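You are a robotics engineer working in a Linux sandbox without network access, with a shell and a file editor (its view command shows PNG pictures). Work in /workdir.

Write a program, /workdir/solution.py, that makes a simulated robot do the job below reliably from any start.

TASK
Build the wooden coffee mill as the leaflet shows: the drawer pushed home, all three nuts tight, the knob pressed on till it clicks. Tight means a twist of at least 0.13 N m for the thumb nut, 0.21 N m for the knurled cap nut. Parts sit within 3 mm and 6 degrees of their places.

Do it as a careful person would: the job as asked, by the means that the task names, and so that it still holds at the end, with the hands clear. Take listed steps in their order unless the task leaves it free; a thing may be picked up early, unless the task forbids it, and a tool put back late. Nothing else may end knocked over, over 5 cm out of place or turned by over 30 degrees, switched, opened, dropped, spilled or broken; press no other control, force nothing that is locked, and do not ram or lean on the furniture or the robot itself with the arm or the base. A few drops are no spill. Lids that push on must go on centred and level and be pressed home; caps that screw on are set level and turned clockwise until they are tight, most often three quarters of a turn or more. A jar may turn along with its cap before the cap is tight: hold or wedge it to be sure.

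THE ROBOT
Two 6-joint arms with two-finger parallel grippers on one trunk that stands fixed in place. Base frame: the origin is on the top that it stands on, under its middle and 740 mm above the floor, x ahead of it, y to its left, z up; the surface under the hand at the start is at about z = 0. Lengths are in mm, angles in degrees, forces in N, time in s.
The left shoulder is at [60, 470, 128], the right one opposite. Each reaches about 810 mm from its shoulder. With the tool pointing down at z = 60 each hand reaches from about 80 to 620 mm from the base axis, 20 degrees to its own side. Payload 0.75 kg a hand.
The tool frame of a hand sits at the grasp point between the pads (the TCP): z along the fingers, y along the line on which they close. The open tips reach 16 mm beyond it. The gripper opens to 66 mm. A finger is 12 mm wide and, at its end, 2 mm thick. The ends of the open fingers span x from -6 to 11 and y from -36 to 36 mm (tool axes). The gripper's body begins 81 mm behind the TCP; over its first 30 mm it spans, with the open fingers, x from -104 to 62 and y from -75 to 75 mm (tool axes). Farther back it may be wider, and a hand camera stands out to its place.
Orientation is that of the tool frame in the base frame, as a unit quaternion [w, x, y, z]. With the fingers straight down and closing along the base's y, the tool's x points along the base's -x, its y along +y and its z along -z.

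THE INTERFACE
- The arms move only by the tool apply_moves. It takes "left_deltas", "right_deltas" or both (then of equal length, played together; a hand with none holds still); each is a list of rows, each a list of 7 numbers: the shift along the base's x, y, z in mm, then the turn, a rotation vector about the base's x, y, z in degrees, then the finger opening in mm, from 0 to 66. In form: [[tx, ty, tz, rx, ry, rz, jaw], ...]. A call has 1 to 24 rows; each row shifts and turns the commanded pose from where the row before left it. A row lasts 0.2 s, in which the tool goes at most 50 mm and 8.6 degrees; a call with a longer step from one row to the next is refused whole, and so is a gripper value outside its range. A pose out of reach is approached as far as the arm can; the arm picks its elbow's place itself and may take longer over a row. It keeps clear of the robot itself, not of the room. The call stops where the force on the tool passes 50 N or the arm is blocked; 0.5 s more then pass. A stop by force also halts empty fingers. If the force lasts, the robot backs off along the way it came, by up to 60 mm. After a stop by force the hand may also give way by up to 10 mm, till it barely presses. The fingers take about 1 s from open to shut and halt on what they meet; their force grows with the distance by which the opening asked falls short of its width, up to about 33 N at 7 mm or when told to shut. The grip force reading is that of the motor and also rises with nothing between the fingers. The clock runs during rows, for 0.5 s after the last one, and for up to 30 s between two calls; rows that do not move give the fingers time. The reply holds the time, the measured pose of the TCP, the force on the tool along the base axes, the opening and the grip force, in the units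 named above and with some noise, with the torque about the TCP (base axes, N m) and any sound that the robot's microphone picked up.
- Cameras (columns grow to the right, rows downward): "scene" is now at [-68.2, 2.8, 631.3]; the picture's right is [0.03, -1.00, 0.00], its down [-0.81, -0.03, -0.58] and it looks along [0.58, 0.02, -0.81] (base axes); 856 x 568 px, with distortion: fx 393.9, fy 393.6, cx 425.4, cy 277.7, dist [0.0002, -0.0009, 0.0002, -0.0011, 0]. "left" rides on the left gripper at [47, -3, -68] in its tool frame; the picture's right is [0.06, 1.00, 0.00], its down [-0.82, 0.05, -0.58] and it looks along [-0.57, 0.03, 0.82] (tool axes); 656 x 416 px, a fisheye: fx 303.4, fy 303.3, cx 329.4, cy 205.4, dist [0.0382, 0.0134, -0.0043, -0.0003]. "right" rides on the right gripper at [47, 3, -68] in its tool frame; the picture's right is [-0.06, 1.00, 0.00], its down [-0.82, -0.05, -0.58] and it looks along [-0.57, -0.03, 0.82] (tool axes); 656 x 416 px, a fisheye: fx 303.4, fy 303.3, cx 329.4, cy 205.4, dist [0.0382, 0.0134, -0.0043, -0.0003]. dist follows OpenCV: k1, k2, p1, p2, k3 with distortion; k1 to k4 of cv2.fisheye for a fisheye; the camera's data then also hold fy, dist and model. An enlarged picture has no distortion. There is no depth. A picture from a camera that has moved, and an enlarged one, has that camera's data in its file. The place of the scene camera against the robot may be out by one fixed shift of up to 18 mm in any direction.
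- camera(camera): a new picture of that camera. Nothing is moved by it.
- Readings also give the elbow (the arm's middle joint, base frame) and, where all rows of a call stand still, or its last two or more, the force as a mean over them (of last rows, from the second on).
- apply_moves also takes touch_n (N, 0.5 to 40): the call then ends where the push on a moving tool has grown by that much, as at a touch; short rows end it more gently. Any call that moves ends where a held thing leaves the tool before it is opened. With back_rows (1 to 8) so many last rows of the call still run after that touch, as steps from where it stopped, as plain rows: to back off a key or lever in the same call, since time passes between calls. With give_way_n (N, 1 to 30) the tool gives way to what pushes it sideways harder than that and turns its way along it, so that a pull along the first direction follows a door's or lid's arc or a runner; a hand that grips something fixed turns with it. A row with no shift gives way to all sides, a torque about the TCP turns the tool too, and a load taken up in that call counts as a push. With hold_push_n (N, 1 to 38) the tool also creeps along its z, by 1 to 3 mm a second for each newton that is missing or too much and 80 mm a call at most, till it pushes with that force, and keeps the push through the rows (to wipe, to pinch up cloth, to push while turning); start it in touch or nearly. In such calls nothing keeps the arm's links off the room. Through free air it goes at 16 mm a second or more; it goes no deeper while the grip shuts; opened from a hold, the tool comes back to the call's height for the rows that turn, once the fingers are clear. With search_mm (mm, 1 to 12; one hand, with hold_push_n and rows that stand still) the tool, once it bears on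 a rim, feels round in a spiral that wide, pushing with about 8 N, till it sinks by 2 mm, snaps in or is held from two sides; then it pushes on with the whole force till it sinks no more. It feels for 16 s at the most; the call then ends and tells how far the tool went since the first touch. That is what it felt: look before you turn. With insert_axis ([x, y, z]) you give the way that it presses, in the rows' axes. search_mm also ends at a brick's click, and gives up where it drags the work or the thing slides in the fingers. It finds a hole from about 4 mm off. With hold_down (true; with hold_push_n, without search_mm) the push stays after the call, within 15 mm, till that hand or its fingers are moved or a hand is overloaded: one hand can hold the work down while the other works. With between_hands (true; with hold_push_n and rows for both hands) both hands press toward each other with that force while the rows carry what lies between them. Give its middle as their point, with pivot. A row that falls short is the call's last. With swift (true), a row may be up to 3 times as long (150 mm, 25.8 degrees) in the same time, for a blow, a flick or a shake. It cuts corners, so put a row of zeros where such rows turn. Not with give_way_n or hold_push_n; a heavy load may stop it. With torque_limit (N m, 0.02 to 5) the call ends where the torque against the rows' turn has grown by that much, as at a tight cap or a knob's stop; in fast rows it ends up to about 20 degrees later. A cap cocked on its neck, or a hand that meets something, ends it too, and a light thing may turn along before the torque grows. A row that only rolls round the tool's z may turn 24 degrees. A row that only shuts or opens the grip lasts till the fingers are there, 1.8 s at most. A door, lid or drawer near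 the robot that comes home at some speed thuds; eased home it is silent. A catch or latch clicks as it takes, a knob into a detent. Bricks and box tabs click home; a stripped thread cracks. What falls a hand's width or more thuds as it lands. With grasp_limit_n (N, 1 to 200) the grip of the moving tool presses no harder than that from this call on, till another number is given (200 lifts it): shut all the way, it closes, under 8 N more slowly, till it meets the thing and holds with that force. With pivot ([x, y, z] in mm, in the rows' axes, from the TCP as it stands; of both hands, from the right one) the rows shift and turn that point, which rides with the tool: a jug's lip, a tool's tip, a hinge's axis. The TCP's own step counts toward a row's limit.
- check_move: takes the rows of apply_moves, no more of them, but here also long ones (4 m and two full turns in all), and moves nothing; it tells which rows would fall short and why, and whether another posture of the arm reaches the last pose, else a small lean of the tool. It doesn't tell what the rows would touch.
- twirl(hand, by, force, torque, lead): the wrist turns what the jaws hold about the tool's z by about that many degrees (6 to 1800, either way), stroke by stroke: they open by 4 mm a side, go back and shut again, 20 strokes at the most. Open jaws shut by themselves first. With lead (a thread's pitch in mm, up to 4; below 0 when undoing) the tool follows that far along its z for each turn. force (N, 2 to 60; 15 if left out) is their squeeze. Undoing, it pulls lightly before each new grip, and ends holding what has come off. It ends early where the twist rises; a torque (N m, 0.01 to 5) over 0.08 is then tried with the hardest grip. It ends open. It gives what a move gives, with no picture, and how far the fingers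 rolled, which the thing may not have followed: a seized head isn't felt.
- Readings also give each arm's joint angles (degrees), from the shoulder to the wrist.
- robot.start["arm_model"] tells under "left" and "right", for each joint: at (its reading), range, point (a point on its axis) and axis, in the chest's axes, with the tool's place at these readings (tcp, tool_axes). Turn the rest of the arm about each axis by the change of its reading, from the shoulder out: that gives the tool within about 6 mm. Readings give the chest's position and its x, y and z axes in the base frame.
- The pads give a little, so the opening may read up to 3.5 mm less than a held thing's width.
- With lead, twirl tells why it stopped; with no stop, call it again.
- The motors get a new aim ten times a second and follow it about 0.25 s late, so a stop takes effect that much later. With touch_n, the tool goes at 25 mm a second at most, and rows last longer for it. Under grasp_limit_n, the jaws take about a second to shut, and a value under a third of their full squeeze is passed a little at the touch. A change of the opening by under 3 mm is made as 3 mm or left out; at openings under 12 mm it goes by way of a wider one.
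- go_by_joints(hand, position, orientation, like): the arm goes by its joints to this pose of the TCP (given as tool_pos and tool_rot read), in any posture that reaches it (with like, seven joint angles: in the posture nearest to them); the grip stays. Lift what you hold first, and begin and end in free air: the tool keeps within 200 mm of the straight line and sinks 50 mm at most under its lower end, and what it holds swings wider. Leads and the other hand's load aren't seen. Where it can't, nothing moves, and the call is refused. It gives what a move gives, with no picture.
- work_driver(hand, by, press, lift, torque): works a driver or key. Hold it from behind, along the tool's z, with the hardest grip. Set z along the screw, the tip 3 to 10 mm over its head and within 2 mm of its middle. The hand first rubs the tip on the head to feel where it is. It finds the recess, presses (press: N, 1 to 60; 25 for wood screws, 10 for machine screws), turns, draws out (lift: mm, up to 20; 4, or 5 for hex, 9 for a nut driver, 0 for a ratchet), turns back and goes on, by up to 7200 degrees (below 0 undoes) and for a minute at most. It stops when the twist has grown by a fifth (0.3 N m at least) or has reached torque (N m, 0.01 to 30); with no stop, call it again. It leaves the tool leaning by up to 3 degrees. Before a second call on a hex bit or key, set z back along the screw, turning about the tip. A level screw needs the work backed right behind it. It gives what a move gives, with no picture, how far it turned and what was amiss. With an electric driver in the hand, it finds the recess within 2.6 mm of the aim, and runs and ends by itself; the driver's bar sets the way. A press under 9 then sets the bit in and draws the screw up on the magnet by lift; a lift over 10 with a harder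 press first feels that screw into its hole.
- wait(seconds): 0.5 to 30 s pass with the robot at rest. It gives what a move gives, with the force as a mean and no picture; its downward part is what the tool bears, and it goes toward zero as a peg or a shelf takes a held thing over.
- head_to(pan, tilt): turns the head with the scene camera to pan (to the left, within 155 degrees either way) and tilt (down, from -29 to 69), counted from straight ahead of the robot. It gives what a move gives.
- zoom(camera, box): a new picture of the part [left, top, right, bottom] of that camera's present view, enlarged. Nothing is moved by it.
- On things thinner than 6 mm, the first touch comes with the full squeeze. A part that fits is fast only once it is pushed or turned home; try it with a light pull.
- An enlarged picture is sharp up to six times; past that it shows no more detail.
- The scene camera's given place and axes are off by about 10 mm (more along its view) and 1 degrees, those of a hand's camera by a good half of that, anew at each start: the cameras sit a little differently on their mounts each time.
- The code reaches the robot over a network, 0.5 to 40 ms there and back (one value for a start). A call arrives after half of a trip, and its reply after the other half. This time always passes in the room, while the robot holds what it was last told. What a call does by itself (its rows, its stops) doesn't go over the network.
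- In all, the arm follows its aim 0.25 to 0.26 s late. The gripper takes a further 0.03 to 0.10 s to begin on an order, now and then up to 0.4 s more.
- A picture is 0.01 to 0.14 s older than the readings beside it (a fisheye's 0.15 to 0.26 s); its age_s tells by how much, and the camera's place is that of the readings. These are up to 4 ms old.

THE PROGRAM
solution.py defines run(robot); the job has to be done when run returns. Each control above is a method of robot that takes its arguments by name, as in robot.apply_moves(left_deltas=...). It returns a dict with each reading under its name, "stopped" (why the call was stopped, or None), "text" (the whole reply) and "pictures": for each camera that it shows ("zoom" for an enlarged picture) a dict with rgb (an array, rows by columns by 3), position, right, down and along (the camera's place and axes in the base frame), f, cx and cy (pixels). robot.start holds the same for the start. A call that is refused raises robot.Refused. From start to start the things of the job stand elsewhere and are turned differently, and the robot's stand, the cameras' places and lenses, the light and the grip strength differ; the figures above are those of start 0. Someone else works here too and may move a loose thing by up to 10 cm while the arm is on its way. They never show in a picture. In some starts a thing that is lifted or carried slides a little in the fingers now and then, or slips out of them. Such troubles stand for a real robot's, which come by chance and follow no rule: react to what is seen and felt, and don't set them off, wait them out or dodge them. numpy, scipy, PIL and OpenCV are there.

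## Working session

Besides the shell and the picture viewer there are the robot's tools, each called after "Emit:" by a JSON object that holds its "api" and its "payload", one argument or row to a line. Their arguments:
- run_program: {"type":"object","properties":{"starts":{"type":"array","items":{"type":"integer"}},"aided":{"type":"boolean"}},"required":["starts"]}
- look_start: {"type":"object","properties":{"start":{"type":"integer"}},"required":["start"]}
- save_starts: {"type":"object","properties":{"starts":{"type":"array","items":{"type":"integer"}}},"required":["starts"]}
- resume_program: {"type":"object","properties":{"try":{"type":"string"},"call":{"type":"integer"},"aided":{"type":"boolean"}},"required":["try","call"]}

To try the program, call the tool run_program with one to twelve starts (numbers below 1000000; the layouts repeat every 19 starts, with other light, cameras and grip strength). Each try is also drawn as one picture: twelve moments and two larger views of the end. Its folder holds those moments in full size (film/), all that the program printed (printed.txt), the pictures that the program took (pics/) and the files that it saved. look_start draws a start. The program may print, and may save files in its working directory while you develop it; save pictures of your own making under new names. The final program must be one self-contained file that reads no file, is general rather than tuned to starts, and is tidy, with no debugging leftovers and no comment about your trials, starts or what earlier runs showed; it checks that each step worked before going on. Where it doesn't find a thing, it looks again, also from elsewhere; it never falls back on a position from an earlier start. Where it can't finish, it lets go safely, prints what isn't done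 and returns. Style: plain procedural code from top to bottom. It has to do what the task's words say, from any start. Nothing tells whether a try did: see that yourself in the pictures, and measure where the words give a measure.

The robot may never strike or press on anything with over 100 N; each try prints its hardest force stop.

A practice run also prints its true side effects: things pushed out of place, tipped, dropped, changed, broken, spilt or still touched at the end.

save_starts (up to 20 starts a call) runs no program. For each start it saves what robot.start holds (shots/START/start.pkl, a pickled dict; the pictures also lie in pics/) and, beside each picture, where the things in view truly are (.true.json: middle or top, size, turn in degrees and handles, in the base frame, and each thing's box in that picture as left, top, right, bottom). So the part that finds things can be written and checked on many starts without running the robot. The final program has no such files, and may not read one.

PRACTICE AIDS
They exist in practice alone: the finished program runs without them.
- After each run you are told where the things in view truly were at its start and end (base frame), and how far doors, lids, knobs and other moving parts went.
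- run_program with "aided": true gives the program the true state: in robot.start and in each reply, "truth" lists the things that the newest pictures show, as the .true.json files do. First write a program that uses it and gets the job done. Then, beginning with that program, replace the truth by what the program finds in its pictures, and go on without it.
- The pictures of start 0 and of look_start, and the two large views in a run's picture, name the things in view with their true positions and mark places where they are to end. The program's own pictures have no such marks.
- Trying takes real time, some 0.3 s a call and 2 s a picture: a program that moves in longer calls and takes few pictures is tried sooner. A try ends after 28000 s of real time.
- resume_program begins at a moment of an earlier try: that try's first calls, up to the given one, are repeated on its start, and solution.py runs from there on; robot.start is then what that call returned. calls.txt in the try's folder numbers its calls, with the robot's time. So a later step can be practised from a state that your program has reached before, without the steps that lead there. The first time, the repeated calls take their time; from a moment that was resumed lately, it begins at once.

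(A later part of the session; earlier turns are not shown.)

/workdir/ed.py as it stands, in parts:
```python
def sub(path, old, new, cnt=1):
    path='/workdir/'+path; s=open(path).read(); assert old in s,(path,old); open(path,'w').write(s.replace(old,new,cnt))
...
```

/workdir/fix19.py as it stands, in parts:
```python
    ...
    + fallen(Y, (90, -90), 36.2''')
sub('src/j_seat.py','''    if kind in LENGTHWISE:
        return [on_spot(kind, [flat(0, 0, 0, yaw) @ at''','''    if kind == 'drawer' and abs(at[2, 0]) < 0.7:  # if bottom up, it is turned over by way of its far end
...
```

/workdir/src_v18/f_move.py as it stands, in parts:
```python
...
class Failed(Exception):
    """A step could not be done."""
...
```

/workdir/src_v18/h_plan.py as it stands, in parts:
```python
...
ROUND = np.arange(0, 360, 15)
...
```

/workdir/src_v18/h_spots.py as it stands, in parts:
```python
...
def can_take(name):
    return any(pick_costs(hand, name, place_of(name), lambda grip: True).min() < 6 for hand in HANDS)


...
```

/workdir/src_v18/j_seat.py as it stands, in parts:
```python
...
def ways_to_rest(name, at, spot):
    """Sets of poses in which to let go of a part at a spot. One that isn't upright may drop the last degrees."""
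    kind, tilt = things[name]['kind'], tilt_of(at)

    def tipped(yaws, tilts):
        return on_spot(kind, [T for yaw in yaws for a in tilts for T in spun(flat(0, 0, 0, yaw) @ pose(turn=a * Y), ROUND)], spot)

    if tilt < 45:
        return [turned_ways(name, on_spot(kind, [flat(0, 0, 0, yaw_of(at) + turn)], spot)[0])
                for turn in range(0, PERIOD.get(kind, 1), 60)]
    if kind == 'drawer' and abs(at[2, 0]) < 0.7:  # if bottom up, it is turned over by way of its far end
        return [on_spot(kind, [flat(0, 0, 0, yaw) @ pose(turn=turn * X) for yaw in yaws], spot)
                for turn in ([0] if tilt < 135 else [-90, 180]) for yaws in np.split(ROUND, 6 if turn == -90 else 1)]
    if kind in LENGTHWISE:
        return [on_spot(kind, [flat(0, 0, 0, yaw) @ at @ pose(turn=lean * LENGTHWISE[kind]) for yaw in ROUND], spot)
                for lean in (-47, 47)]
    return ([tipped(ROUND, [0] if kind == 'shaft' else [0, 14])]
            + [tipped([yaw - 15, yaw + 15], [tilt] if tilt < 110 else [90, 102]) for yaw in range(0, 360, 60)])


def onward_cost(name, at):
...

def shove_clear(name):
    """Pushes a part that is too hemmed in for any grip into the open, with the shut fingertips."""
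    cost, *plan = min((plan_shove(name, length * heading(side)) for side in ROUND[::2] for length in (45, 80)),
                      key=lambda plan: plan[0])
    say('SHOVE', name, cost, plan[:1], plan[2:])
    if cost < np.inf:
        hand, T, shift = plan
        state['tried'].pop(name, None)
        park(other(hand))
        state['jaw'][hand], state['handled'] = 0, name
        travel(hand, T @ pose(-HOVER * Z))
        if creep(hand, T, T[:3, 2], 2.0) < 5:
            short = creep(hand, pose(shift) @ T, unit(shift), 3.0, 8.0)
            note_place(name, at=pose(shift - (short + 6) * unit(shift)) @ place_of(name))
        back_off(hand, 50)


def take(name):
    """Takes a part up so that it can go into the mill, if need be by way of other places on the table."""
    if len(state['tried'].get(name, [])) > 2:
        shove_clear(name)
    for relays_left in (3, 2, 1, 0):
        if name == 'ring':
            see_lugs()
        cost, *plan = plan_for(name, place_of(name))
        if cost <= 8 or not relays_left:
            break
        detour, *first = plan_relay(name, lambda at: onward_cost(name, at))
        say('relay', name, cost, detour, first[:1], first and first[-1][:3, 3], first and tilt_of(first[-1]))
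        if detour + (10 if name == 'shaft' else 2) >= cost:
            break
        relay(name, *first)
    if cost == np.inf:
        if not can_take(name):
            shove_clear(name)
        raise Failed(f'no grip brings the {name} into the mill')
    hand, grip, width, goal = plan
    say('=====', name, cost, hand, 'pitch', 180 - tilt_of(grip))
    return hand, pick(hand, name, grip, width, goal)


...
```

```bash
cd /workdir && cat src/h_plan.py src/h_spots.py src/i_pick.py
```

```text
# ---------------------------------------------------------------- choosing grips

ROUND = np.arange(0, 360, 15)
PITCHES = (0, -15, 15, -30, 30, 45)
LYING = tuple(side * pitch for pitch in (40, 50, 60, 75, 90, 105, 120) for side in (-1, 1))
UPENDED = tuple(side * pitch for pitch in (130, 140, 150, 175) for side in (-1, 1))


def grips(width, spots, turns, pitches, cost=0.0, pad=2.0):
    """Tool poses in a part's frame. A spot is x, y, the height of the fingertips' lowest corner, and a yaw."""
    return [(flat(0, 0, 0, turn) @ pointing((x, y, low + 5 * np.abs(heading(pitch)).sum()), yaw, pitch)
             @ pose((-pad, 0, 5 - TIP[2])), width, cost)
            for x, y, low, yaw in spots for turn in turns for pitch in pitches]


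def fallen(axis, angles, width, point, low):
    """Grips at a point of a long part, for when it has rolled over about its length by one of these angles."""
    return [(pose(point, angle * axis) @ T, width, cost) for angle in angles
            for T, _, cost in grips(width, [(0, 0, low, bearing(axis))], (0, 180), PITCHES)]


LENGTHWISE = {'drawer': Y, 'bridge': X, 'crank': X}
GRIPS = {
    'case': [grip for yaw in (0, -12, 12, -20, 20)
             for grip in grips(53.8, [(0, 0, 86, yaw)], (0, 180), (-40, -30, -15, 30, 38, 45), abs(yaw) / 12)],
    'drawer': grips(56, [(0, 14, 12, 90)], [0], PITCHES + (8, 22, 38)) + grips(56, [(0, 36, 12, 90)], [0], PITCHES, 1.0)
    + grips(56, [(0, 36, 12, -90), (0, 70, 12, -90), (0, 70, 12, 90)], [0], PITCHES, 2.0)
    + grips(56, [(0, y, 13, yaw) for y in (24, 70) for yaw in (90, -90)], [0], (-50, -40, 40, 50) + UPENDED, 2.5)
    + fallen(Y, (90, -90), 36.2, (0, 36, 18.1), 17),
    'shaft': grips(12, [(0, 0, 72, 0)], ROUND, PITCHES + LYING),
    'ring': grips(45.9, [(0, 0, 9.5, 0)], ROUND, PITCHES + LYING)
    + grips(45.9, [(0, 0, 3, yaw) for yaw in range(45, 136, 15)], (0, 180), UPENDED),
    'hopper': grips(3.2, [(0, -37.2, 37, 0), (0, 37.2, 37, 0)], ROUND, PITCHES + (-50, -40, 38, 55))
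    + grips(3.4, [(0, -29.1, 0, 0), (0, 29.1, 0, 0)], ROUND, UPENDED),
    'bridge': grips(25.9, [(0, 0, 2, 0)], (0, 180), PITCHES)
    + grips(25.9, [(0, 0, 2, yaw) for yaw in (-30, -15, 15, 30)], (0, 180), PITCHES, 0.5)
    + fallen(X, (90, -90), 9.7, (22, 0, 4.9), -1) + fallen(X, (90, -90), 9.7, (-22, 0, 4.9), -1),
    'thumb nut': grips(22.3, [(0, 0, 2.5, 0)], ROUND, PITCHES + LYING, pad=0),
    'collar': grips(20.8, [(0, 0, 2.5, 0)], ROUND, PITCHES + LYING),
    'wheel': grips(35, [(0, 0, 2, 0)], ROUND, PITCHES) + grips(35, [(0, 0, -0.5, 0)], ROUND, LYING, 1.0),
    'crank': grips(11.7, [(22, 0, 2, 0), (22, 0, 2, 180)], [0], PITCHES)
    + grips(21.9, [(0, 0, 2.5, yaw) for yaw in (-40, -20, 20, 40, 140, 160, 200, 220)], [0], PITCHES, 3.0)
    + fallen(X, (90, -90), 8.4, (36, 0, 4.7), -1) + fallen(X, [180], 11.7, (36, 0, 4.7), -3),
    'cap nut': grips(23.5, [(0, 0, 2.5, 0)], ROUND, PITCHES + LYING, pad=0)
    + grips(23.5, [(0, 0, 0, 0)], ROUND, UPENDED, pad=0),
    'knob': grips(29.6, [(0, 0, 22, 0)], ROUND, PITCHES + LYING + UPENDED),
}
PERIOD = {'case': 360, 'drawer': 360, 'crank': 360, 'ring': 180, 'bridge': 180, 'shaft': 60}  # the rest are round
LEVEL = 0.14  # how much the line on which the fingers close may slope
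HOVER = 60.0  # how far back from a grip the hand first looks


def wide_for(width):
    return min(66.0, width + 14)


def loose_for(width):
    return min(66.0, width + 8)


def strain(hand, poses):
    """How awkward each pose is for the arm; without limit where it is out of reach."""
    q = angles_for(hand, poses)
    pitch = np.degrees(np.arccos(np.clip(-poses[..., 2, 2], -1, 1)))
    cost = ((np.maximum(48 - q[..., 2], 0) / 12) ** 2 + (pitch / 28) ** 2 + (q[..., 5] / 140) ** 4
            + (np.maximum(30 - q[..., 4], 0) / 10) ** 2)
    return np.where(within_reach(q), cost, np.inf)


def effort(hand, ways, opening, strangers, familiars, nearest):
    """The cost of each way, which is a row of tool poses: its strain, and how near it comes to things.

    The fingers are meant to come close to the familiars, but not nearer than the nearest.
    """
    cost = strain(hand, ways).max(1)
    good = np.flatnonzero(np.isfinite(cost))
    if len(good):
        poses = ways[good].reshape(-1, 4, 4)
        _, first, again = np.unique(np.round(poses.reshape(-1, 16), 1) + 0.0, True, True, axis=0)
        poses = poses[first]
        room = np.minimum.reduce([clearance(hand_solids(opening), poses, strangers + ROBOT + walls(), 16.0),
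                                  (clearance(pair(FINGERS, opening), poses, familiars, 5.0) - nearest + 1) * 4,
                                  clearance(PALM, poses, familiars, 16.0), clearance(PALM, poses, ROBOT, 32.0) - 16,
                                  clearance(pair(FINGERS, opening), poses, ARM_FEET, 36.0) / 2.25,
                                  forearm_room(hand, poses, strangers + familiars + ROBOT, 16.0)])
        room = room[again.ravel()].reshape(len(good), -1).min(1)
        cost[good] += np.where(room > 4, (np.maximum(16 - room, 0) / 5) ** 2, np.inf)
    return cost


def mill_effort(hand, ways, opening, *but):
    """The cost of each way to a place at the mill or on the table."""
    mill = [name for name in things if name == 'case' or 'seat' in things[name]]
    rest = [name for name in things if name not in mill]
    return effort(hand, ways, opening, solids_around(*mill, *but), solids_around(*rest, *but) + TABLE, 1.0)


def poor_sight(hand, poses, point):
    """The cost of having this point far from the middle of the camera's view."""
    seen = unit(carry(inv(poses @ state['mount'][hand]), [point])[:, 0])
    return beyond(np.degrees(np.arccos(seen[:, 2])), 35, 60)


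def pick_costs(hand, name, at, suits):
    """For each grip, the cost of taking the thing from this place. Grips that have been tried in vain cost more."""
    tools, widths, costs = map(np.array, zip(*GRIPS[things[name]['kind']]))
    costs[[not suits(tool) for tool in tools]] = np.inf
    tools = at @ tools
    ways = np.stack([tools @ pose(-back * Z) for back in np.linspace(0, HOVER, 4)], 1)
    costs[(np.abs(tools[:, 2, 1]) > LEVEL) | (tools[:, 2, 2] > -0.6)] = np.inf
    for taker, tried in state['tried'].get(name, []):
        costs += 3 * (taker == hand) * np.exp(-4 * ((tools - tried)[:, :3, :3] ** 2).sum((1, 2)))
    for width in set(widths):
        which = (widths == width) & np.isfinite(costs)
        costs[which] += effort(hand, ways[which], wide_for(width), solids_around(name),
                               placed(shape_of(name), at) + TABLE, -1.0)
    return costs


def turned_ways(name, at):
    return np.array([at @ flat(0, 0, 0, turn) for turn in range(0, 360, PERIOD.get(things[name]['kind'], 15))])


def best_grip(name, at, goals, backs, suits=lambda grip: True, watched=None):
    """The cheapest way to bring a thing from a place to one of the goals: its cost, hand, grip, width and goal.

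    backs are the steps from the goal through which it comes in; the camera is to see the watched point from the last.
    """
    kind = things[name]['kind']
    tools, widths, _ = map(np.array, zip(*GRIPS[kind]))
    plans = [(np.inf,)]
    for hand in HANDS:
        costs = pick_costs(hand, name, at, suits)
        for width in set(widths):
            which = np.flatnonzero((widths == width) & np.isfinite(costs))
            ways = np.array(backs) @ (goals[None] @ tools[which, None]).reshape(-1, 1, 4, 4)
            total = np.where(np.abs(ways[:, 0, 2, 1]) > (0.8 if kind in LENGTHWISE else LEVEL), np.inf, 0)
            total[total == 0] = mill_effort(hand, ways[total == 0], loose_for(width), name)
            if watched is not None:
                total += poor_sight(hand, ways[:, -1], watched)
            total = total.reshape(len(which), len(goals)) + costs[which, None]
            if len(which):
                i, j = np.unravel_index(total.argmin(), total.shape)
                plans.append((total[i, j], hand, tools[which[i]], width, goals[j]))
    return min(plans, key=lambda plan: plan[0])
# ---------------------------------------------------------------- choosing places on the table

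def loose_things():
    return [name for name, thing in things.items() if 'at' in thing and name != 'case']


def learn_table():
    """The table is only known to be there among the things and the robot's own feet."""
    feet = all_dots(ROBOT)
    dots = np.vstack([feet[feet[:, 0] > 0]] + [dots_of(name) for name in things if not missing([name])])
    state['table'] = cv2.convexHull(dots[dots[:, 2] < 30, :2].astype(np.float32))


def table_spots(margin):
    grid = [(x, y) for x in range(-450, 600, 15) for y in range(-390, 400, 15)]
    return np.array([(x, y, 0.0) for x, y in grid if cv2.pointPolygonTest(state['table'], (x, y), True) > margin])


def from_shoulders(points):
    """How far the points are from each of the shoulders, as seen from above."""
    return np.array([np.linalg.norm((points - state['shoulder'][hand])[..., :2], axis=-1) for hand in HANDS])


def nearer_hand(point):
    return HANDS[from_shoulders(point).argmin()]


def beyond(value, easy, most):
    """A cost that begins where the value is no longer easy, and has no limit past the most."""
    return np.where(value < most, 4 * (np.maximum(value - easy, 0) / (most - easy)) ** 2, np.inf)


def skyline(solids):
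    """The highest dot over each small patch of the table, as far as it may be in a hand's way."""
    dots = all_dots(solids)
    dots = dots[np.argsort(-dots[:, 2])]
    dots = dots[dots[:, 2] < 330]
    return dots[np.unique(np.round(dots[:, :2] / 14), axis=0, return_index=True)[1]]


def outside(points, x, y0, y1):
    """How far points are from a rectangle that reaches this far to both sides of the y axis."""
    u, v = points[..., 0], points[..., 1]
    return np.hypot(np.maximum(np.abs(u) - x, 0), np.maximum(np.maximum(y0 - v, v - y1), 0))


def room_to_work(dots, goals):
    """How much room the dots leave for sliding the case to each of the goals, and for putting the drawer in there."""
    now = place_of('case')
    seen, front = carry(inv(goals), dots), -80 if 'seat' in things['drawer'] else -64
    room = outside(seen, 68, front, 64) - 14 - 0.35 * dots[:, 2]
    if 'seat' not in things['drawer']:
        room = np.minimum(room, outside(seen, 29, -210, -56) - 20 - 0.45 * np.minimum(dots[:, 2], 130))
    steps = np.array([gap(now, goal) for goal in goals])
    for share in (0.2, 0.4, 0.6, 0.8):
        between = np.tile(now, (len(goals), 1, 1))
        between[:, :3, :3] = euler('Z', [yaw_of(now) + share * steps[:, 5]])
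        between[:, :3, 3] += share * steps[:, :3]
        room = np.minimum(room, outside(carry(inv(between), dots), 68, front, 64) - 10)
    return room


def can_take(name):
    return any(pick_costs(hand, name, place_of(name), lambda grip: True).min() < 6 for hand in HANDS)


def hemmed_in(goal):
    """The parts that no hand could take in their turn, if the mill were built at this place."""
    known, names = dict(things), set()
    note_place('case', at=goal)
    for name in SEATS:
        if 'at' in things[name] and not can_take(name):
            names.add(name)
        note_place(name, seat=in_case(seat_of(name)))
    things.update(known)
    return names


def work_places():
    """Places for the case, the handiest first, each with the parts that would be in the way."""
    now = place_of('case')
    spots = table_spots(55)
    spots = spots[(np.linalg.norm(spots - now[:3, 3], axis=1) < 240) & (from_shoulders(spots).min(0) < 490)
                  & (from_shoulders(spots).max(0) < 700)]
    goals = np.array([flat(*spot[:2], 0, yaw_of(now) + turn) for spot in [now[:3, 3], *spots] for turn in range(-90, 91, 15)])
    far = from_shoulders(carry(goals, [(0, 0, 0), (POSTS[0], 0, 0), (POSTS[1], 0, 0)]))
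    ways = np.array([[in_case(drawer_at(*step)) @ grip for step in DRAWER_WAY]
                     for grip, _, cost in GRIPS['drawer'] if not cost and grip[1, 2] > 0.2])
    fitting = {'cap nut': beyond(far[..., 0], 440, 492), 'thumb nut 1': beyond(far[..., 1], 455, 515),
               'thumb nut 2': beyond(far[..., 2], 455, 515), 'shaft': beyond(far[..., 0], 490, 640),
               'drawer': np.array([strain(hand, goals[:, None, None] @ ways).max(2).min(1) for hand in HANDS])}
    shift, turn = np.linalg.norm(goals[:, :2, 3] - now[:2, 3], axis=1), np.abs(wrap(bearing(goals[:, :3, 0].T) - yaw_of(now)))
    costs = (shift + turn > 1) * 2 + shift / 70 + turn / 35
    parts = [name for name in loose_things() if name in SEATS]
    for name in parts:
        too_far = from_shoulders(place_of(name)[:3, 3]) > (535 if 'nut' in name else 590)
        detours = too_far * {'shaft': 6, 'drawer': 4}.get(name, 1.5)
        costs += (fitting.get(name, beyond(far[..., 0], 480, 600) / 2) + detours[:, None]).min(0)
    goals, costs = goals[np.isfinite(costs)], costs[np.isfinite(costs)]
    costs += beyond(-room_to_work(skyline(solids_around('case', *parts) + ROBOT), goals).min(1), -10, 5)
    rooms = {name: room_to_work(skyline(placed(shape_of(name), place_of(name))), goals).min(1) for name in parts}
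    for name, room in rooms.items():
        costs += np.minimum(beyond(-room, -25, 0) / 4, 3) * (4 if name == 'shaft' else 1)
    hopeless = hemmed_in(flat(2000, 0, 0))
    while costs.min(initial=np.inf) < np.inf:
        i = costs.argmin()
        hemmed = hemmed_in(goals[i]) - hopeless
        if all(map(can_take, hemmed)):
            yield goals[i], [name for name in parts if rooms[name][i] <= 0 or name in hemmed]
            costs[(np.abs(goals - goals[i]) < [0.01, 0.01, 0.01, 25]).all((1, 2))] = np.inf
        else:
            costs[np.linalg.norm(goals[:, :3, 3] - goals[i, :3, 3], axis=1) < 25] = np.inf


def free_spots(name):
    """Places with room to set this thing down, and a cost for how tight each is."""
    spots, dots = table_spots(25), skyline(solids_around(name) + ROBOT)
    own = all_dots(shape_of(name))
    radius = size(np.ptp(own, axis=0)[:2]) / 2
    room = (np.linalg.norm(spots[:, None, :2] - dots[:, :2], axis=-1) - 0.5 * np.minimum(dots[:, 2], 160)).min(1)
    room = np.minimum(room, 20 + room_to_work(spots, state['work place'][None])[0]) - radius
    return spots, beyond(-room, -45, -15)
# ---------------------------------------------------------------- taking things up and setting them down

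def dots_of(name):
    return carry(place_of(name), all_dots(shape_of(name)))


def turned_by_lugs(at, view):
    """The ring's pose with its lugs where the picture shows them; among all its edges they count for little."""
    body, *lugs = SHAPES['ring']
    others, scale = placed([body], at) + solids_around('ring'), pixels_per_mm(view, at[:3, 3])
    shifts = 0.3 * scale * np.stack(np.meshgrid([-1, 0, 1], [-1, 0, 1]), -1).reshape(-1, 1, 2)

    def score(yaw):
        T = at @ flat(0, 0, 0, yaw)
        pixels, normals = edge_pixels(view, T, *visible_edges(lugs, T, view, others))
        found = (agreement(view, pixels + shifts, normals, 0.2 * scale) - 0.3).sum(1).max()
        believed = (0.5 if len(pixels) > 25 else 1.5) * np.exp(-(yaw / 4) ** 2)
        return found / np.sqrt(len(pixels) + 40) + believed

    say('lugs', *max(((yaw, round(score(yaw), 1)) for yaw in np.arange(-90, 90, 1.5)), key=lambda p: p[1]))
    return at @ flat(0, 0, 0, max(np.arange(-90, 90, 1.5), key=score))


def see_on_table(hand, name, within):
    """Looks at a thing near where it is believed to be, and corrects that belief."""
    state['handled'] = name
    view, kind = hand_view(hand, dots_of(name), within * 0.7), things[name]['kind']
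    spread = ON_KNURLS if on_knurls(kind, place_of(name)) else ON_TABLE
    at, share = fit_near(SHAPES[kind], spun(place_of(name), FACETS.get(kind, [0])), view, within, spread, solids_around(name))
    if share < FAIR:
        raise Failed(f'the {name} is not where it was')
    note_place(name, at=turned_by_lugs(at, view) if name == 'ring' else at)


def see_lugs():
    """The ring's lugs show only from close by, and its grip depends on them."""
    for hand in lookouts(place_of('ring')[:3, 3], 170, 2, (15, 0, 30)):
        see_on_table(hand, 'ring', 20)


def see_in_hand(hand, name, view, within=5.0):
    """Corrects the belief of how a thing sits in the fingers, where it may slide or swing. False if it isn't seen."""
    tool, others, yaws = tool_now(hand), solids_around(name), FACETS.get(things[name]['kind'], [0])
    at, share = fit_near(shape_of(name), spun(place_of(name), yaws), view, within, (4, 4, 4, 4, 4, 4), others)
    if share < 0.75 * max(things[name].get('share', 0.4), 0.33):
        poses = [T for swing in range(-40, 41, 10) for out in range(-5, 36 if name == 'shaft' else 11, 5)
                 for T in spun(tool @ pose((0, 0, out), (0, swing, 0)) @ state['gripped'], yaws)]
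        moved = fit_near(shape_of(name), poses, hand_view(hand, dots_of(name), 18), 12, (6, 4, 6, 4, 10, 4), others)
        if moved[1] > 1.15 * max(share, ENOUGH):
            at, share = moved
    if share > FAIR:
        note_place(name, held=(hand, inv(tool) @ at), share=share)
    return share > FAIR


def alike(name, at, wanted):
    """The thing's pose with that turn about its axis, among those that make no difference, nearest to the wanted."""
    turn = yaw_of(inv(at) @ wanted)
    period = PERIOD.get(things[name]['kind'])
    return at @ flat(0, 0, 0, turn - wrap(turn, period) if period else turn)


def grasp(hand, name, grip, width):
    planned, dots = place_of(name), carry(inv(grip), all_dots(shape_of(name)))
    near = np.clip(TIP[2] - dots[np.abs(dots[:, 0]) < 10, 2].min() + 11, 22, 36)  # where the tips are still clear of it
    state.update(handled=name, trying=(name, hand, planned @ grip))

    def aim(back):
        return alike(name, place_of(name), planned) @ grip @ pose(-back * Z)

    park(other(hand))
    state['jaw'][hand] = wide_for(width)
    travel(hand, aim(HOVER))
    see_on_table(hand, name, 20)
    if size(gap(planned @ grip, aim(0))[3:]) > 15:
        raise Failed(f'the {name} is turned otherwise than it seemed')
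    glide(hand, aim(near))
    see_on_table(hand, name, 5)
    if size(carry(inv(aim(0)), tool_now(hand)[:3, 3])[:2]) > 3:
        settle(hand, aim(near - 3), aim(0)[:3, 2], 2.0)
    if creep(hand, aim(0), aim(0)[:3, 2]) > 5:
        raise Failed(f'the fingers do not get round the {name}')
    set_jaw(hand, 0, grasp_limit_n=200)
    if not width - 5 < reading(hand, 'finger_gap') < width + 3:
        raise Failed(f'the fingers did not shut on the {name}')
    state['gripped'] = inv(tool_now(hand)) @ place_of(name)
    note_place(name, held=(hand, state['gripped']))
    del state['trying']


def pick(hand, name, grip, width, goal):
    """Takes a thing up. Returns its goal, turned about its axis so that the tool gets there as it was planned."""
    grasp(hand, name, grip, width)
    firm = reading(hand, 'finger_gap')
    rise(hand, 25)
    if not see_in_hand(hand, name, hand_view(hand, dots_of(name), 6)) and reading(hand, 'finger_gap') < firm - 1.5:
        raise Failed(f'the {name} slipped in the fingers')
    return alike(name, goal, goal @ grip @ things[name]['held'][1])


def let_go(hand, name, **where):
    relax(hand)
    note_place(name, **where)
    set_jaw(hand, loose_for(reading(hand, 'finger_gap') + 2))


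def tool_for(name, at):
    """The pose of the tool that has the held thing at this place."""
    return at @ inv(things[name]['held'][1])


def set_down(hand, name, at):
    travel(hand, lifted(tool_for(name, at), 25))
    creep(hand, tool_for(name, lifted(at, -2)), -Z, give=4.0)
    let_go(hand, name, at=come_to_rest(name, place_of(name)))
    back_off(hand, 40)


def slide_case(hand, grip, width, goal):
    """The case is too heavy to carry, so it is slid over the table."""
    grasp(hand, 'case', grip, width)
    level, lead, firm = np.array([1, 1, 0, 0, 0, 1]), np.zeros(6), reading(hand, 'finger_gap')
    for _ in range(20):
        start = tool_now(hand)
        step = gap(start, tool_for('case', goal)) * level
        if size(step[:3]) < 4 and abs(step[5]) < 3 or size(lead[:3]) > 70 or reading(hand, 'finger_gap') < firm - 2.5:
            break
        step /= max(1, size(step[:3]) / 25, abs(step[5]) / 15)
        glide(hand, nudge(start, step), 5.0)
        lead += step - gap(start, tool_now(hand)) * level
    at = place_of('case')
    let_go(hand, 'case', at=flat(*at[:2, 3], 0, yaw_of(at)))
    back_off(hand, 90)
    find_mill()
```

```bash
cd /workdir && cat src/l_place.py && cat an54.py && cat exp/res.py && cat runs/052_start101/printed.txt | tail -20
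```

```text
# ---------------------------------------------------------------- the whole job

ATTEMPTS = 10  # at each step


def shift_case():
    """Slides the case to a handier place, after moving the parts that are in the way. False if there is none."""
    for goal, blockers in work_places():
        state['work place'] = goal
        for name in blockers:
            if name == 'ring':
                see_lugs()
            cost, *plan = plan_relay(name, lambda at: 0)
            say('aside', name, cost, plan[:1])
            if cost < np.inf:
                relay(name, *plan)
        now = place_of('case')
        step = gap(now, goal)
        if size(step[[0, 1, 5]]) < 2:
            break
        backs = lifts(25) + [nudge(now, share * step) @ inv(goal) for share in np.linspace(0, 1, 9)]
        cost, *plan = best_grip('case', now, goal[None], backs)
        say('slide', goal[:2, 3], yaw_of(goal), 'from', place_of('case')[:2, 3], yaw_of(place_of('case')), cost, plan[:1])
        if cost < np.inf:
            slide_case(*plan)
            say('slid', gap(goal, place_of('case')), 'pitch', 180 - tilt_of(plan[1]))
            return True
    return False


def place_case():
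    for _ in range(5):
        if not shift_case():
            break
    state['work place'] = place_of('case')


def do_step(name):
    begun = 'seat' in things[name]
    if name in ('drawer', 'shaft') and not begun:
        place_case()
    if name == 'drawer':
        if not begun:
            put_drawer()
        push_drawer()
    elif name == 'knob':
        if not begun:
            put_knob()
        if not state['clicked']:
            press_knob()
        turn_crank(CRANK_YAW, 0.9)
    elif name in FASTENED:
        screw_on(name)
    elif not begun:
        slide_on(name)
    check_seat(name)


def put_aside(hand, name):
    """Sets a held part down on a free spot nearby, upright if the grip allows that."""
    at, kind = place_of(name), things[name]['kind']
    spots, costs = free_spots(name)
    costs += np.linalg.norm(spots - at[:3, 3], axis=1) / 300 + beyond(from_shoulders(spots)[HANDS.index(hand)], 450, 600)
    costs += beyond(-from_shoulders(spots).min(0), -260, -180)
    goals = on_spot(kind, [pointing(0 * Z, yaw, pitch) @ things[name]['held'][1]
                           for yaw in ROUND for pitch in range(-60, 61, 2)], spots[costs.argmin()])
    tilts = np.array([tilt_of(T) for T in goals])
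    costs = tilts / 15 + np.abs(tilts[:, None] - RESTS[kind]).min(1) / (0.5 if kind == 'shaft' else 4)
    ways = np.array(lifts(3)) @ tool_for(name, goals)[:, None]
    costs += np.minimum(mill_effort(hand, ways, loose_for(reading(hand, 'finger_gap'))), 500)
    set_down(hand, name, goals[costs.argmin()])


def free_hand(hand):
    """Empties the hand safely, and takes it out of the way."""
    name = held_by(hand)
    if name == 'case':
        let_go(hand, name, at=flat(*place_of(name)[:2, 3], 0, yaw_of(place_of(name))))
    elif name and reading(hand, 'finger_gap') < 5 and not see_in_hand(hand, name, hand_view(hand)):
        note_lost(name)
    elif name:
        if name == 'drawer' and size(gap(drawer_at(drawer_out()), place_of(name))) < 12 and drawer_out() < 100:
            glide(hand, tool_for(name, drawer_at(110, 2)), 5.0)
        rise(hand, 20)
        put_aside(hand, name)
    if reading(hand, 'finger_gap') > 3 and not state['jaw'][hand]:
        set_jaw(hand, loose_for(reading(hand, 'finger_gap') + 2))
    if clearance(hand_solids(opening_of(hand)), tool_now(hand)[None], solids_around() + TABLE)[0] < 20:
        back_off(hand, 50)


def recover(name):
    """After a mishap: frees the hands, and finds out where the mill and the part in question are now."""
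    for hand in HANDS:
        free_hand(hand)
    if 'trying' in state:
        fumbled, *how = state.pop('trying')
        state['tried'].setdefault(fumbled, []).append(how)
    find_mill()
    if 'crank' in state['done']:
        see_crank()
    part = state.get('handled', name)
    if part == 'case':
        return
    near = things[part]['near'] if missing([part]) else place_of(part)[:3, 3]
    if 'at' in things[part]:
        try:
            for hand in lookouts(near, 220, 1):
                return see_on_table(hand, part, 15)
        except Failed:
            pass
    note_place(part, near=near)
    by_seat = part == name and size((near - seat_of(part)[:3, 3])[:2]) < 120 and near[2] > seat_of(part)[2, 3] - 6
    at = look_at_seat(part) if by_seat else None
    if at is None:
        search([part], near * [1, 1, 0])
    else:
        note_place(part, seat=in_case(at))


def build():
    for name in SEATS:
        attempt = 0
        while name not in state['done']:
            try:
                if attempt:
                    recover(name)
                do_step(name)
                state['done'].append(name)
                state.pop('handled', None)
                checkpoint(name)
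            except (Failed, state['robot'].Refused) as trouble:
                attempt += 4 if isinstance(trouble, Lost) else 1
                if attempt >= ATTEMPTS:
                    raise
                print(f'Trying again, as {trouble}.')
                checkpoint('failed')
        if name in FASTENED[1:]:
            try:
                keep_drawer_home()
            except Failed as trouble:
                print(f'The drawer may have come out, and {trouble}.')


def run(robot):
    things.clear()
    state.clear()
    state.update(robot=robot, reading=robot.start, head=np.eye(4), clicked=False, done=[], tried={})
    learn_arms(robot.start)
    try:
        survey()
        checkpoint('surveyed')
        build()
        print('The mill is built.')
    except Exception as trouble:
        print(f'Stopped: {trouble}. Not done:', ', '.join(name for name in SEATS if name not in state['done']))
    for hand in HANDS:
        try:
            free_hand(hand)
            park(hand)
        except Exception as trouble:
            print(f'The {hand} hand is not clear: {trouble}.')
exec(open('sim.py').read())
def say(*a): pass
def load_cp(run,n,lay):
    setup(1007+lay); r=state['reading']; d=pickle.load(open(f'runs/{run}/cp{n}.pkl','rb')); things.clear(); things.update(d['things']); state.update(d['state'],reading=r)
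if __name__=='__main__':
  for spot,yaw,tilt in (((73,-318),-82,180),((300,-250),30,180),((330,-50),200,180),((300,-250),120,90)):
    load_cp('047_start85',172,9)
    note_place('drawer',at=on_spot('drawer',[flat(0,0,0,yaw)@pose(turn=tilt*Y)],np.array([*spot,0.]))[0])
    for k in range(4):
        t=time.time(); c=plan_for('drawer',place_of('drawer'))[0]
        if c<=8: print('  in',c); break
        d,*p=plan_relay('drawer',lambda at: onward_cost('drawer',at))
        print(spot,yaw,'direct',c,'relay',round(d,1),p and (p[0],p[-1][:3,3],round(tilt_of(p[-1])),round(tilt_of(p[1]))),round(time.time()-t),'s',flush=True)
        if d+2>=c: break
        note_place('drawer',at=come_to_rest('drawer',p[-1]))
def _run(robot):
    restore(robot,'047_start85',172,172)
    for k in range(4):
        try:
            recover('drawer'); do_step('drawer'); break
        except Failed as e: print('FAILED',e); checkpoint('failed')
    for hand in HANDS: free_hand(hand); park(hand)
Trying again, as the fingers do not get round the drawer.
Trying again, as the fingers do not get round the drawer.
Trying again, as the ring slipped from the fingers.
Trying again, as the ring is not where it was.
Trying again, as the ring slipped from the fingers.
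Trying again, as no grip brings the ring into the mill.
Trying again, as no grip brings the ring into the mill.
Trying again, as no grip brings the ring into the mill.
Trying again, as no grip brings the ring into the mill.
Trying again, as no grip brings the ring into the mill.
Trying again, as no grip brings the ring into the mill.
Stopped: no grip brings the ring into the mill. Not done: ring, hopper, bridge, thumb nut 1, thumb nut 2, collar, wheel, crank, cap nut, knob
```

```bash
cd /workdir && python3 - <<'P'
from ed import sub
sub('src/j_seat.py',"""    return ([tipped(ROUND, [0] if kind == 'shaft' else [0, 14])]
            + [tipped([yaw - 15, yaw + 15], [tilt] if tilt < 110 else [90, 102]) for yaw in range(0, 360, 60)])
""","""    return ([tipped(ROUND, [0] if kind == 'shaft' else [0, 14])]
            + [tipped([yaw - 15, yaw + 15], [tilt] if tilt < 110 else [90, 102]) for yaw in range(0, 360, 60)]
            + ([tipped([0], [180])] if tilt > 135 else []))
""")
sub('src/j_seat.py',"""        if not can_take(name):
            shove_clear(name)
        raise Failed(f'no grip""","""        shove_clear(name)
        raise Failed(f'no grip""")
P
./build.sh exp/debug.py exp/full.py && python3 chk.py; cat sim.py | head -40; cat exp/debug.py; cat exp/odd.py; grep -n "RESTS" -A4 src/c_parts.py | head -30; grep -n "def come_to_rest" -A16 src/*.py
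```

```text
2794 solution.py
unused ['finger_solids', 'finger_screen', 'Image', 'begin', 'restore', 'again']
exec(open('/workdir/dev.py').read())
import copy
_d=open('/workdir/exp/debug.py').read()
exec(_d[_d.index('TRUE='):_d.index('def begin')])
def setup(s):
    S=pickle.load(open(f'/workdir/shots/{s}/start.pkl','rb')); things.clear(); state.clear(); state['reading']=S; learn_arms(S)
    T=json.load(open(f'/workdir/shots/{s}/pics/000_scene.true.json'))['things']
    for h in HANDS:
        for t in json.load(open(f'/workdir/shots/{s}/pics/000_{h}.true.json'))['things']:
            if not any(u['centre']==t['centre'] for u in T): T.append(t)
    things.update(from_truth(T)); return S
import pickle,time,copy
from PIL import Image
np.set_printoptions(precision=2,suppress=True,linewidth=200)
DBG=dict(n=0,views=[],t0=time.time(),calls=[],truth={})
LOG=open('log.txt','w')
def say(*a): _print(f"[{DBG['n']}]",*a,file=LOG,flush=True)
_print=print
def print(*a): say('PRINT',*a); _print(f"[{DBG['n']}]",*a)
_ask=ask
def ask(control,**k):
    t=time.time(); r=_ask(control,**k); DBG['n']+=1; DBG.setdefault('times',[]).append((DBG['n'],control,time.time()-t,r.get('clock')))
    for t in r.get('truth',[]) if isinstance(r.get('truth'),list) else []: DBG['truth'][t['name']]=t; DBG['truths']=[u for u in DBG.get('truths',[]) if u['name']!=t['name'] or t['name']=='thumb nut' and size(np.subtract(u['centre'],t['centre']))>15]+[t]
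    DBG['calls'].append((DBG['n'],control,k,{a:b for a,b in r.items() if a not in('pictures','text','truth')}))
    if 'left_tool_pos' in r and control!='camera': DBG['lastmove']=DBG['n']-DBG.get('skew',0)
    if r['stopped']: say('STOPPED',control,r['stopped'])
    extra=[l for l in r['text'].split('\n') if l.split(':')[0] not in robot_keys()]
    if extra and control not in('zoom','camera'): say('TEXT',' | '.join(extra)[:400])
    return r
def robot_keys(): return {'clock','chest position','chest axes','head pan, tilt',''}|{f'{h}_{k}' for h in HANDS for k in('tool_pos','tool_rot','ft_force','ft_torque','finger_gap','grip_force','joint angles','elbow','mean force')}|{f"{h} joints allow a turn about the tool's z of" for h in HANDS}
def keep(v,hand):
    if 'n' in v: return v
    v['n']=DBG['n']; v['hand']=hand; hand=hand if hand in HANDS else 'left'
    DBG['views'].append(dict({k:v[k] for k in('at','f','centre','fisheye','n','hand')},jpg=cv2.imencode('.jpg',v['rgb'],[1,97,cv2.IMWRITE_JPEG_SAMPLING_FACTOR,cv2.IMWRITE_JPEG_SAMPLING_FACTOR_444])[1],q=angles_now(hand),tool=tool_now(hand),gap=reading(hand,'finger_gap'),things=copy.deepcopy(things),fits=[]))
    return v
_hand_view=hand_view
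def hand_view(hand,*a,**k): return keep(_hand_view(hand,*a,**k),hand)
_zoom_in=zoom_in
def zoom_in(w,*a,**k): return keep(_zoom_in(w,*a,**k),w['camera'])
_fit_among=fit_among
def fit_among(solids,T,view,*a,**k):
    r=_fit_among(solids,T,view,*a,**k); kind=next((n for n,s in SHAPES.items() if s[0] is solids[0]),'mix')
    for v in DBG['views'][-3:]:
        if view.get('n')==v['n']: v['fits'].append((kind,r[0],r[1],T[0]))
    return r
_fit_near=fit_near
def fit_near(solids,T,view,*a,**k):
    t=time.time(); r=_fit_near(solids,T,view,*a,**k); T=T[0]; kind=next((n for n,s in SHAPES.items() if s is solids),'mix')
    say('fit',kind,'share %.2f'%r[1],'moved',gap(T,r[0]),'%.1fs'%(time.time()-t))
    for v in DBG['views'][-3:]:
        if view.get('n')==v['n']: v['fits'].append((kind,r[0],r[1],T))
    return r
def dump():
    pickle.dump(dict(views=DBG['views'],calls=DBG['calls'],times=DBG.get('times'),things=things,state={k:v for k,v in state.items() if k not in('robot','reading','lens','scene')}),open('log.pkl','wb'))
    print('real time',round(time.time()-DBG['t0']),{c:(sum(t[1]==c for t in DBG['times']),round(sum(t[2] for t in DBG['times'] if t[1]==c))) for c in {t[1] for t in DBG.get('times',[])}},'began',time.strftime('%X',time.gmtime(DBG['t0'])))
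TRUE={'mill case':'case','burr shaft':'shaft','ring burr':'ring','mill hopper':'hopper','bearing bridge':'bridge','nylon collar':'collar','notched wheel':'wheel','mill crank':'crank','mill drawer':'drawer','thumb nut':'thumb nut','knurled cap nut':'cap nut','crank knob':'knob','shaft block':'block','leaflet':'leaflet'}
def from_truth(truth):
    z0=next(t['foot_top_z'][0] for t in truth if t['name']=='mill case'); out={}
    for t in truth:
        kind=TRUE[t['name']]; name=kind
        if kind=='thumb nut': name='thumb nut 2' if 'thumb nut 1' in out else 'thumb nut 1'
        d=all_dots(SHAPES[kind]); mid=(d.min(0)+d.max(0))/2
        T=flat(*(np.array(t['centre'])-[0,0,z0]),t['yaw'])
        if kind in('thumb nut','cap nut'): T=T@flat(0,0,0,12)
        if kind=='wheel': T=T@flat(0,0,0,-4)
        if kind=='knob': T=T@pose(turn=(0,-82,0))
        if kind=='block' and t['tilt']==90: T=T@pose(turn=(90,0,0))
        out[name]=dict(kind=kind,at=T@pose(-mid))
    return out
def begin(robot):
    state.update(robot=robot,reading=robot.start); learn_arms(robot.start)
    things.update(from_truth(robot.start['truth']))
    for hand in HANDS: calibrate_mount(hand,robot.start['pictures'][hand]); say(hand,'mount',state['mount'][hand][:3,3])
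    for hand in HANDS: relax(hand)
def checkpoint(tag=''):
    pickle.dump(dict(things=things,state={k:v for k,v in state.items() if k not in('robot','reading')}),open(f'cp{DBG["n"]}.pkl','wb')); say('CHECKPOINT',tag,'resume at',DBG.get('lastmove'),round(state['reading']['clock'],1))
def restore(robot,run,n,call=None):
    import glob
    d=pickle.load(open(f'/workdir/runs/{run}/cp{n}.pkl','rb')); things.update(d['things']); state.update(d['state'],robot=robot,reading=robot.start); DBG['n']=call or n; state.setdefault('slack',{h:np.zeros(6) for h in HANDS})
_play=play
def play(hand,rows,**k):
    a=tool_now(hand); r=_play(hand,rows,**k)
    if DBG.get('verbose',True): say('  move',hand,len(rows),'cmd',np.sum(rows,0)[:3],'got',gap(a,tool_now(hand))[:3],'at',tool_now(hand)[:3,3],'F',np.array(reading(hand,'ft_force')),'gap',reading(hand,'finger_gap'),k or '')
    return r
_roll=roll
def roll(hand,angle,*a,**k):
    v=DBG.get('verbose',True); DBG['verbose']=False; r=_roll(hand,angle,*a,**k); DBG['verbose']=v
    say('  roll',round(angle),'q',angles_now(hand),'at',tool_now(hand)[:3,3],'F',reading(hand,'ft_force'),'T',reading(hand,'ft_torque'),reading(hand,'finger_gap'),reading(hand,'grip_force')); return r
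def truth_find(name):
    T=from_truth(list(DBG['truth'].values())) if 'nut' not in name or 'cap' in name else None
    r=ask('camera',camera='scene'); T=from_truth(r['truth']+([] if any(t['name']=='mill case' for t in r['truth']) else [DBG['truth']['mill case']]))
    c=[t['at'] for t in T.values() if t['kind']==things[name]['kind']]
    if c: note_place(name,at=min(c,key=lambda at:size(at[:3,3]-place_of(name)[:3,3]))); say('truth_find',name,place_of(name)[:3,3])
def again(f,*a):
    for k in range(3):
        try: return f(*a)
        except Failed as e:
            say('FAILED',e)
            if 'is not where' not in str(e) or 'case' in str(e): raise
            for h in HANDS: park(h)
            truth_find(str(e)[4:].split(' is not')[0])
_fit_at=fit_at
def fit_at(view,kind,spot,*a):
    r=_fit_at(view,kind,spot,*a); say('FIT_AT',view['camera'],kind,spot[:2],'%.2f'%r[0],r[1][:3,3],round(tilt_of(r[1]))); return r
class Done(Exception): pass
def plan_for(name, at): return (0.0,0,np.eye(4),0,0) if tilt_of(at)<5 else (np.inf,)
_pick=pick
def pick(hand,*a):
    if hand==0: raise Done
    return _pick(hand,*a)
def true_tilt(name):
    k=things[name]['kind']; return [(t['tilt'],t['centre']) for t in DBG['truths'] if TRUE[t['name']]==k]
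def upset(name,a):
    kind,at=things[name]['kind'],place_of(name)
    spots,c=free_spots(name); far=from_shoulders(spots); g=from_shoulders(at[:3,3]).argmin()
    c=c+np.linalg.norm(spots-at[:3,3],axis=1)/400+beyond(far[g],400,560)+beyond(-far.min(0),-300,-200); plans=[]
    for _ in range(4):
        spot=spots[c.argmin()]; c[np.linalg.norm(spots-spot,axis=1)<60]=np.inf
        if kind in LENGTHWISE:
            cost,*p=best_grip(name,at,on_spot(kind,[flat(0,0,0,y)@at@pose(turn=np.sign(a)*50*LENGTHWISE[kind]) for y in ROUND],spot),lifts(10,30,60))
            if p:
                p[-1]=lifted(on_spot(kind,[p[-1]@pose(turn=(a-np.sign(a)*50)*LENGTHWISE[kind])],spot)[0],0)
                while clearance(hand_solids(loose_for(p[2])),(p[-1]@p[1])[None],solids_around(name)+TABLE)[0]<5: p[-1]=lifted(p[-1],2)
                if not np.isfinite(strain(p[0],(p[-1]@p[1])[None])[0]): cost=np.inf
        else: cost,*p=best_grip(name,at,on_spot(kind,[T for y in ROUND[::2] for T in spun(flat(0,0,0,y)@pose(turn=a*Y),ROUND)],spot),lifts(3,30,60))
        plans.append((cost,*p))
    cost,*p=min(plans,key=lambda p:p[0])
    if cost==np.inf: raise Failed('no upset')
    relay(name,*p); note_lost(name); state['done']=[]; search([name],things[name]['near']*[1,1,0])
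    print('UPSET',name,a,'seen',round(tilt_of(place_of(name))),true_tilt(name))
def build():
    state['work place']=place_of('case')
    k=int(abs(state['robot'].start['left_tool_pos'][0]))%3
    tests=[[('cap nut',[90,114]),('knob',[134]),('thumb nut 1',[90]),('wheel',[90]),('collar',[90])],
           [('knob',[134]),('cap nut',[90,147]),('ring',[90]),('collar',[90,178]),('thumb nut 1',[90,178])],
           [('cap nut',[90,178]),('knob',[175]),('wheel',[90,178]),('cap nut',[90,114]),('hopper',[75])]][k]
    for name,angles in tests:
        try:
            for a in angles: upset(name,a)
        except Lost as e: print('LOST',name); continue
        except Failed as e: print('upset failed',name,e); state['handled']=name; recover(name)
        for attempt in range(4):
            try:
                if attempt: recover(name)
                try: take(name)
                except Done:
                    for hand in lookouts(place_of(name)[:3,3],200,1): see_on_table(hand,name,20)
                    print('RIGHTED',name,true_tilt(name)); break
            except Failed as e: 
                print('again',e); checkpoint('failed')
                if isinstance(e,Lost): break
    DBG.pop('rel',None)
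def dump(): _dump()
src/h_zfind.py:129:def come_to_rest(name, at):
src/h_zfind.py-130-    """How a thing lies after it has been let go in this pose."""
src/h_zfind.py-131-    kind, tilt = things[name]['kind'], tilt_of(at)
src/h_zfind.py-132-    fall = min((rest - tilt for rest in RESTS[kind]), key=abs)
src/h_zfind.py-133-    dots = carry(at, all_dots(SHAPES[kind]))
src/h_zfind.py-134-    return on_spot(kind, [pose(turn=fall * unit(np.cross(Z, at[:3, 2]))) @ at], (dots.min(0) + dots.max(0)) / 2)[0]
src/h_zfind.py-135-
src/h_zfind.py-136-
src/h_zfind.py-137-def on_knurls(kind, at):
src/h_zfind.py-138-    return kind in FACETS and 20 < tilt_of(at) < 160
src/h_zfind.py-139-
src/h_zfind.py-140-
src/h_zfind.py-141-def shows_hollow(at, view):
src/h_zfind.py-142-    """Whether the drawer's inner edges are in the picture; bottom up, it has much the same outline."""
src/h_zfind.py-143-    points, tangents = visible_edges(SHAPES['drawer'], at, view)
src/h_zfind.py-144-    inner = (outside(points, 26, 1.5, 92.5) == 0) & (points[:, 2] > 30)
src/h_zfind.py-145-    found = agreement(view, *edge_pixels(view, at, points, tangents), 0.5 * pixels_per_mm(view, at[:3, 3]))
```

```bash
cd /workdir && grep -n "^RESTS" -A4 src/*.py; for d in runs/04[4-8]*; do echo $d $(ls $d | grep -c '^cp') $(( ${d##*start} % 19 )); done; grep CHECKPOINT runs/047_start82/log.txt; grep -h "slipped\|Stopped" runs/04[4-8]*/printed.txt runs/052*/printed.txt | sed 's/^\[[0-9]*\] //' | sort | uniq -c | sort -rn
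```

```text
src/h_zfind.py:8:RESTS = {'case': [0], 'drawer': [0, 90, 180, 270], 'hopper': [0, 75, 180], 'bridge': [0, 90], 'crank': [0, 90, 270, 180],
src/h_zfind.py-9-         'knob': [83, 0, 180, 135], 'ring': [0, 90, 180], 'shaft': [0, 96], 'cap nut': [0, 90, 180, 114, 148],
src/h_zfind.py-10-         'thumb nut': [0, 90], 'collar': [0, 90], 'wheel': [0, 90], 'block': [0, 90]}  # the tilts at which things can lie
src/h_zfind.py-11-PLATES = [box(-185, 185, y - 120, y + 120, 0, 3, spacing=30) for y in (-470, 470)]  # dark, under the arms
src/h_zfind.py-12-PANS = (0, 70, -70, 140, -140)
runs/044_start70 1 13
runs/045_start0 2 0
runs/045_start1 10 1
runs/045_start13 4 13
runs/045_start2 2 2
runs/045_start4 12 4
runs/046_start0 3 0
runs/046_start1 2 1
runs/046_start13 4 13
runs/046_start2 3 2
runs/046_start4 10 4
runs/047_start81 15 5
runs/047_start82 17 6
runs/047_start83 14 7
runs/047_start84 15 8
runs/047_start85 11 9
runs/047_start86 15 10
runs/047_start87 14 11
runs/047_start88 17 12
runs/047_start90 15 14
runs/047_start92 14 16
runs/047_start94 16 18
runs/047_start96 15 1
runs/048_start85 5 9
[86] CHECKPOINT surveyed resume at 84 211.5
[132] CHECKPOINT failed resume at 132 297.8
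[200] CHECKPOINT drawer resume at 198 407.4
[234] CHECKPOINT shaft resume at 232 454.8
[264] CHECKPOINT perched resume at 264 501.8
[291] CHECKPOINT ring resume at 289 530.7
[332] CHECKPOINT hopper resume at 330 586.8
[369] CHECKPOINT bridge resume at 367 635.8
[475] CHECKPOINT thumb nut 1 resume at 473 804.8
[604] CHECKPOINT thumb nut 2 resume at 602 1024.2
[645] CHECKPOINT collar resume at 643 1081.8
[680] CHECKPOINT wheel resume at 678 1133.2
[714] CHECKPOINT crank resume at 712 1180.0
[854] CHECKPOINT cap nut resume at 852 1415.2
[881] CHECKPOINT perched resume at 881 1461.5
[946] CHECKPOINT knob resume at 944 1564.0
[951] CHECKPOINT  resume at 951 1579.3
      5 Trying again, as the ring slipped from the fingers.
      2 Stopped: the cap nut is nowhere to be seen. Not done: drawer, shaft, ring, hopper, bridge, thumb nut 1, thumb nut 2, collar, wheel, crank, cap nut, knob
      1 again the ring slipped from the fingers
      1 Trying again, as the shaft slipped in the fingers.
      1 Trying again, as the hopper slipped from the fingers.
      1 Trying again, as the drawer slipped from the fingers.
      1 Trying again, as the crank slipped from the fingers.
      1 Stopped: the wheel is nowhere to be seen. Not done: drawer, shaft, ring, hopper, bridge, thumb nut 1, thumb nut 2, collar, wheel, crank, cap nut, knob
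      1 Stopped: the drawer is not home. Not done: drawer, shaft, ring, hopper, bridge, thumb nut 1, thumb nut 2, collar, wheel, crank, cap nut, knob
      1 Stopped: no grip brings the ring into the mill. Not done: ring, hopper, bridge, thumb nut 1, thumb nut 2, collar, wheel, crank, cap nut, knob
```

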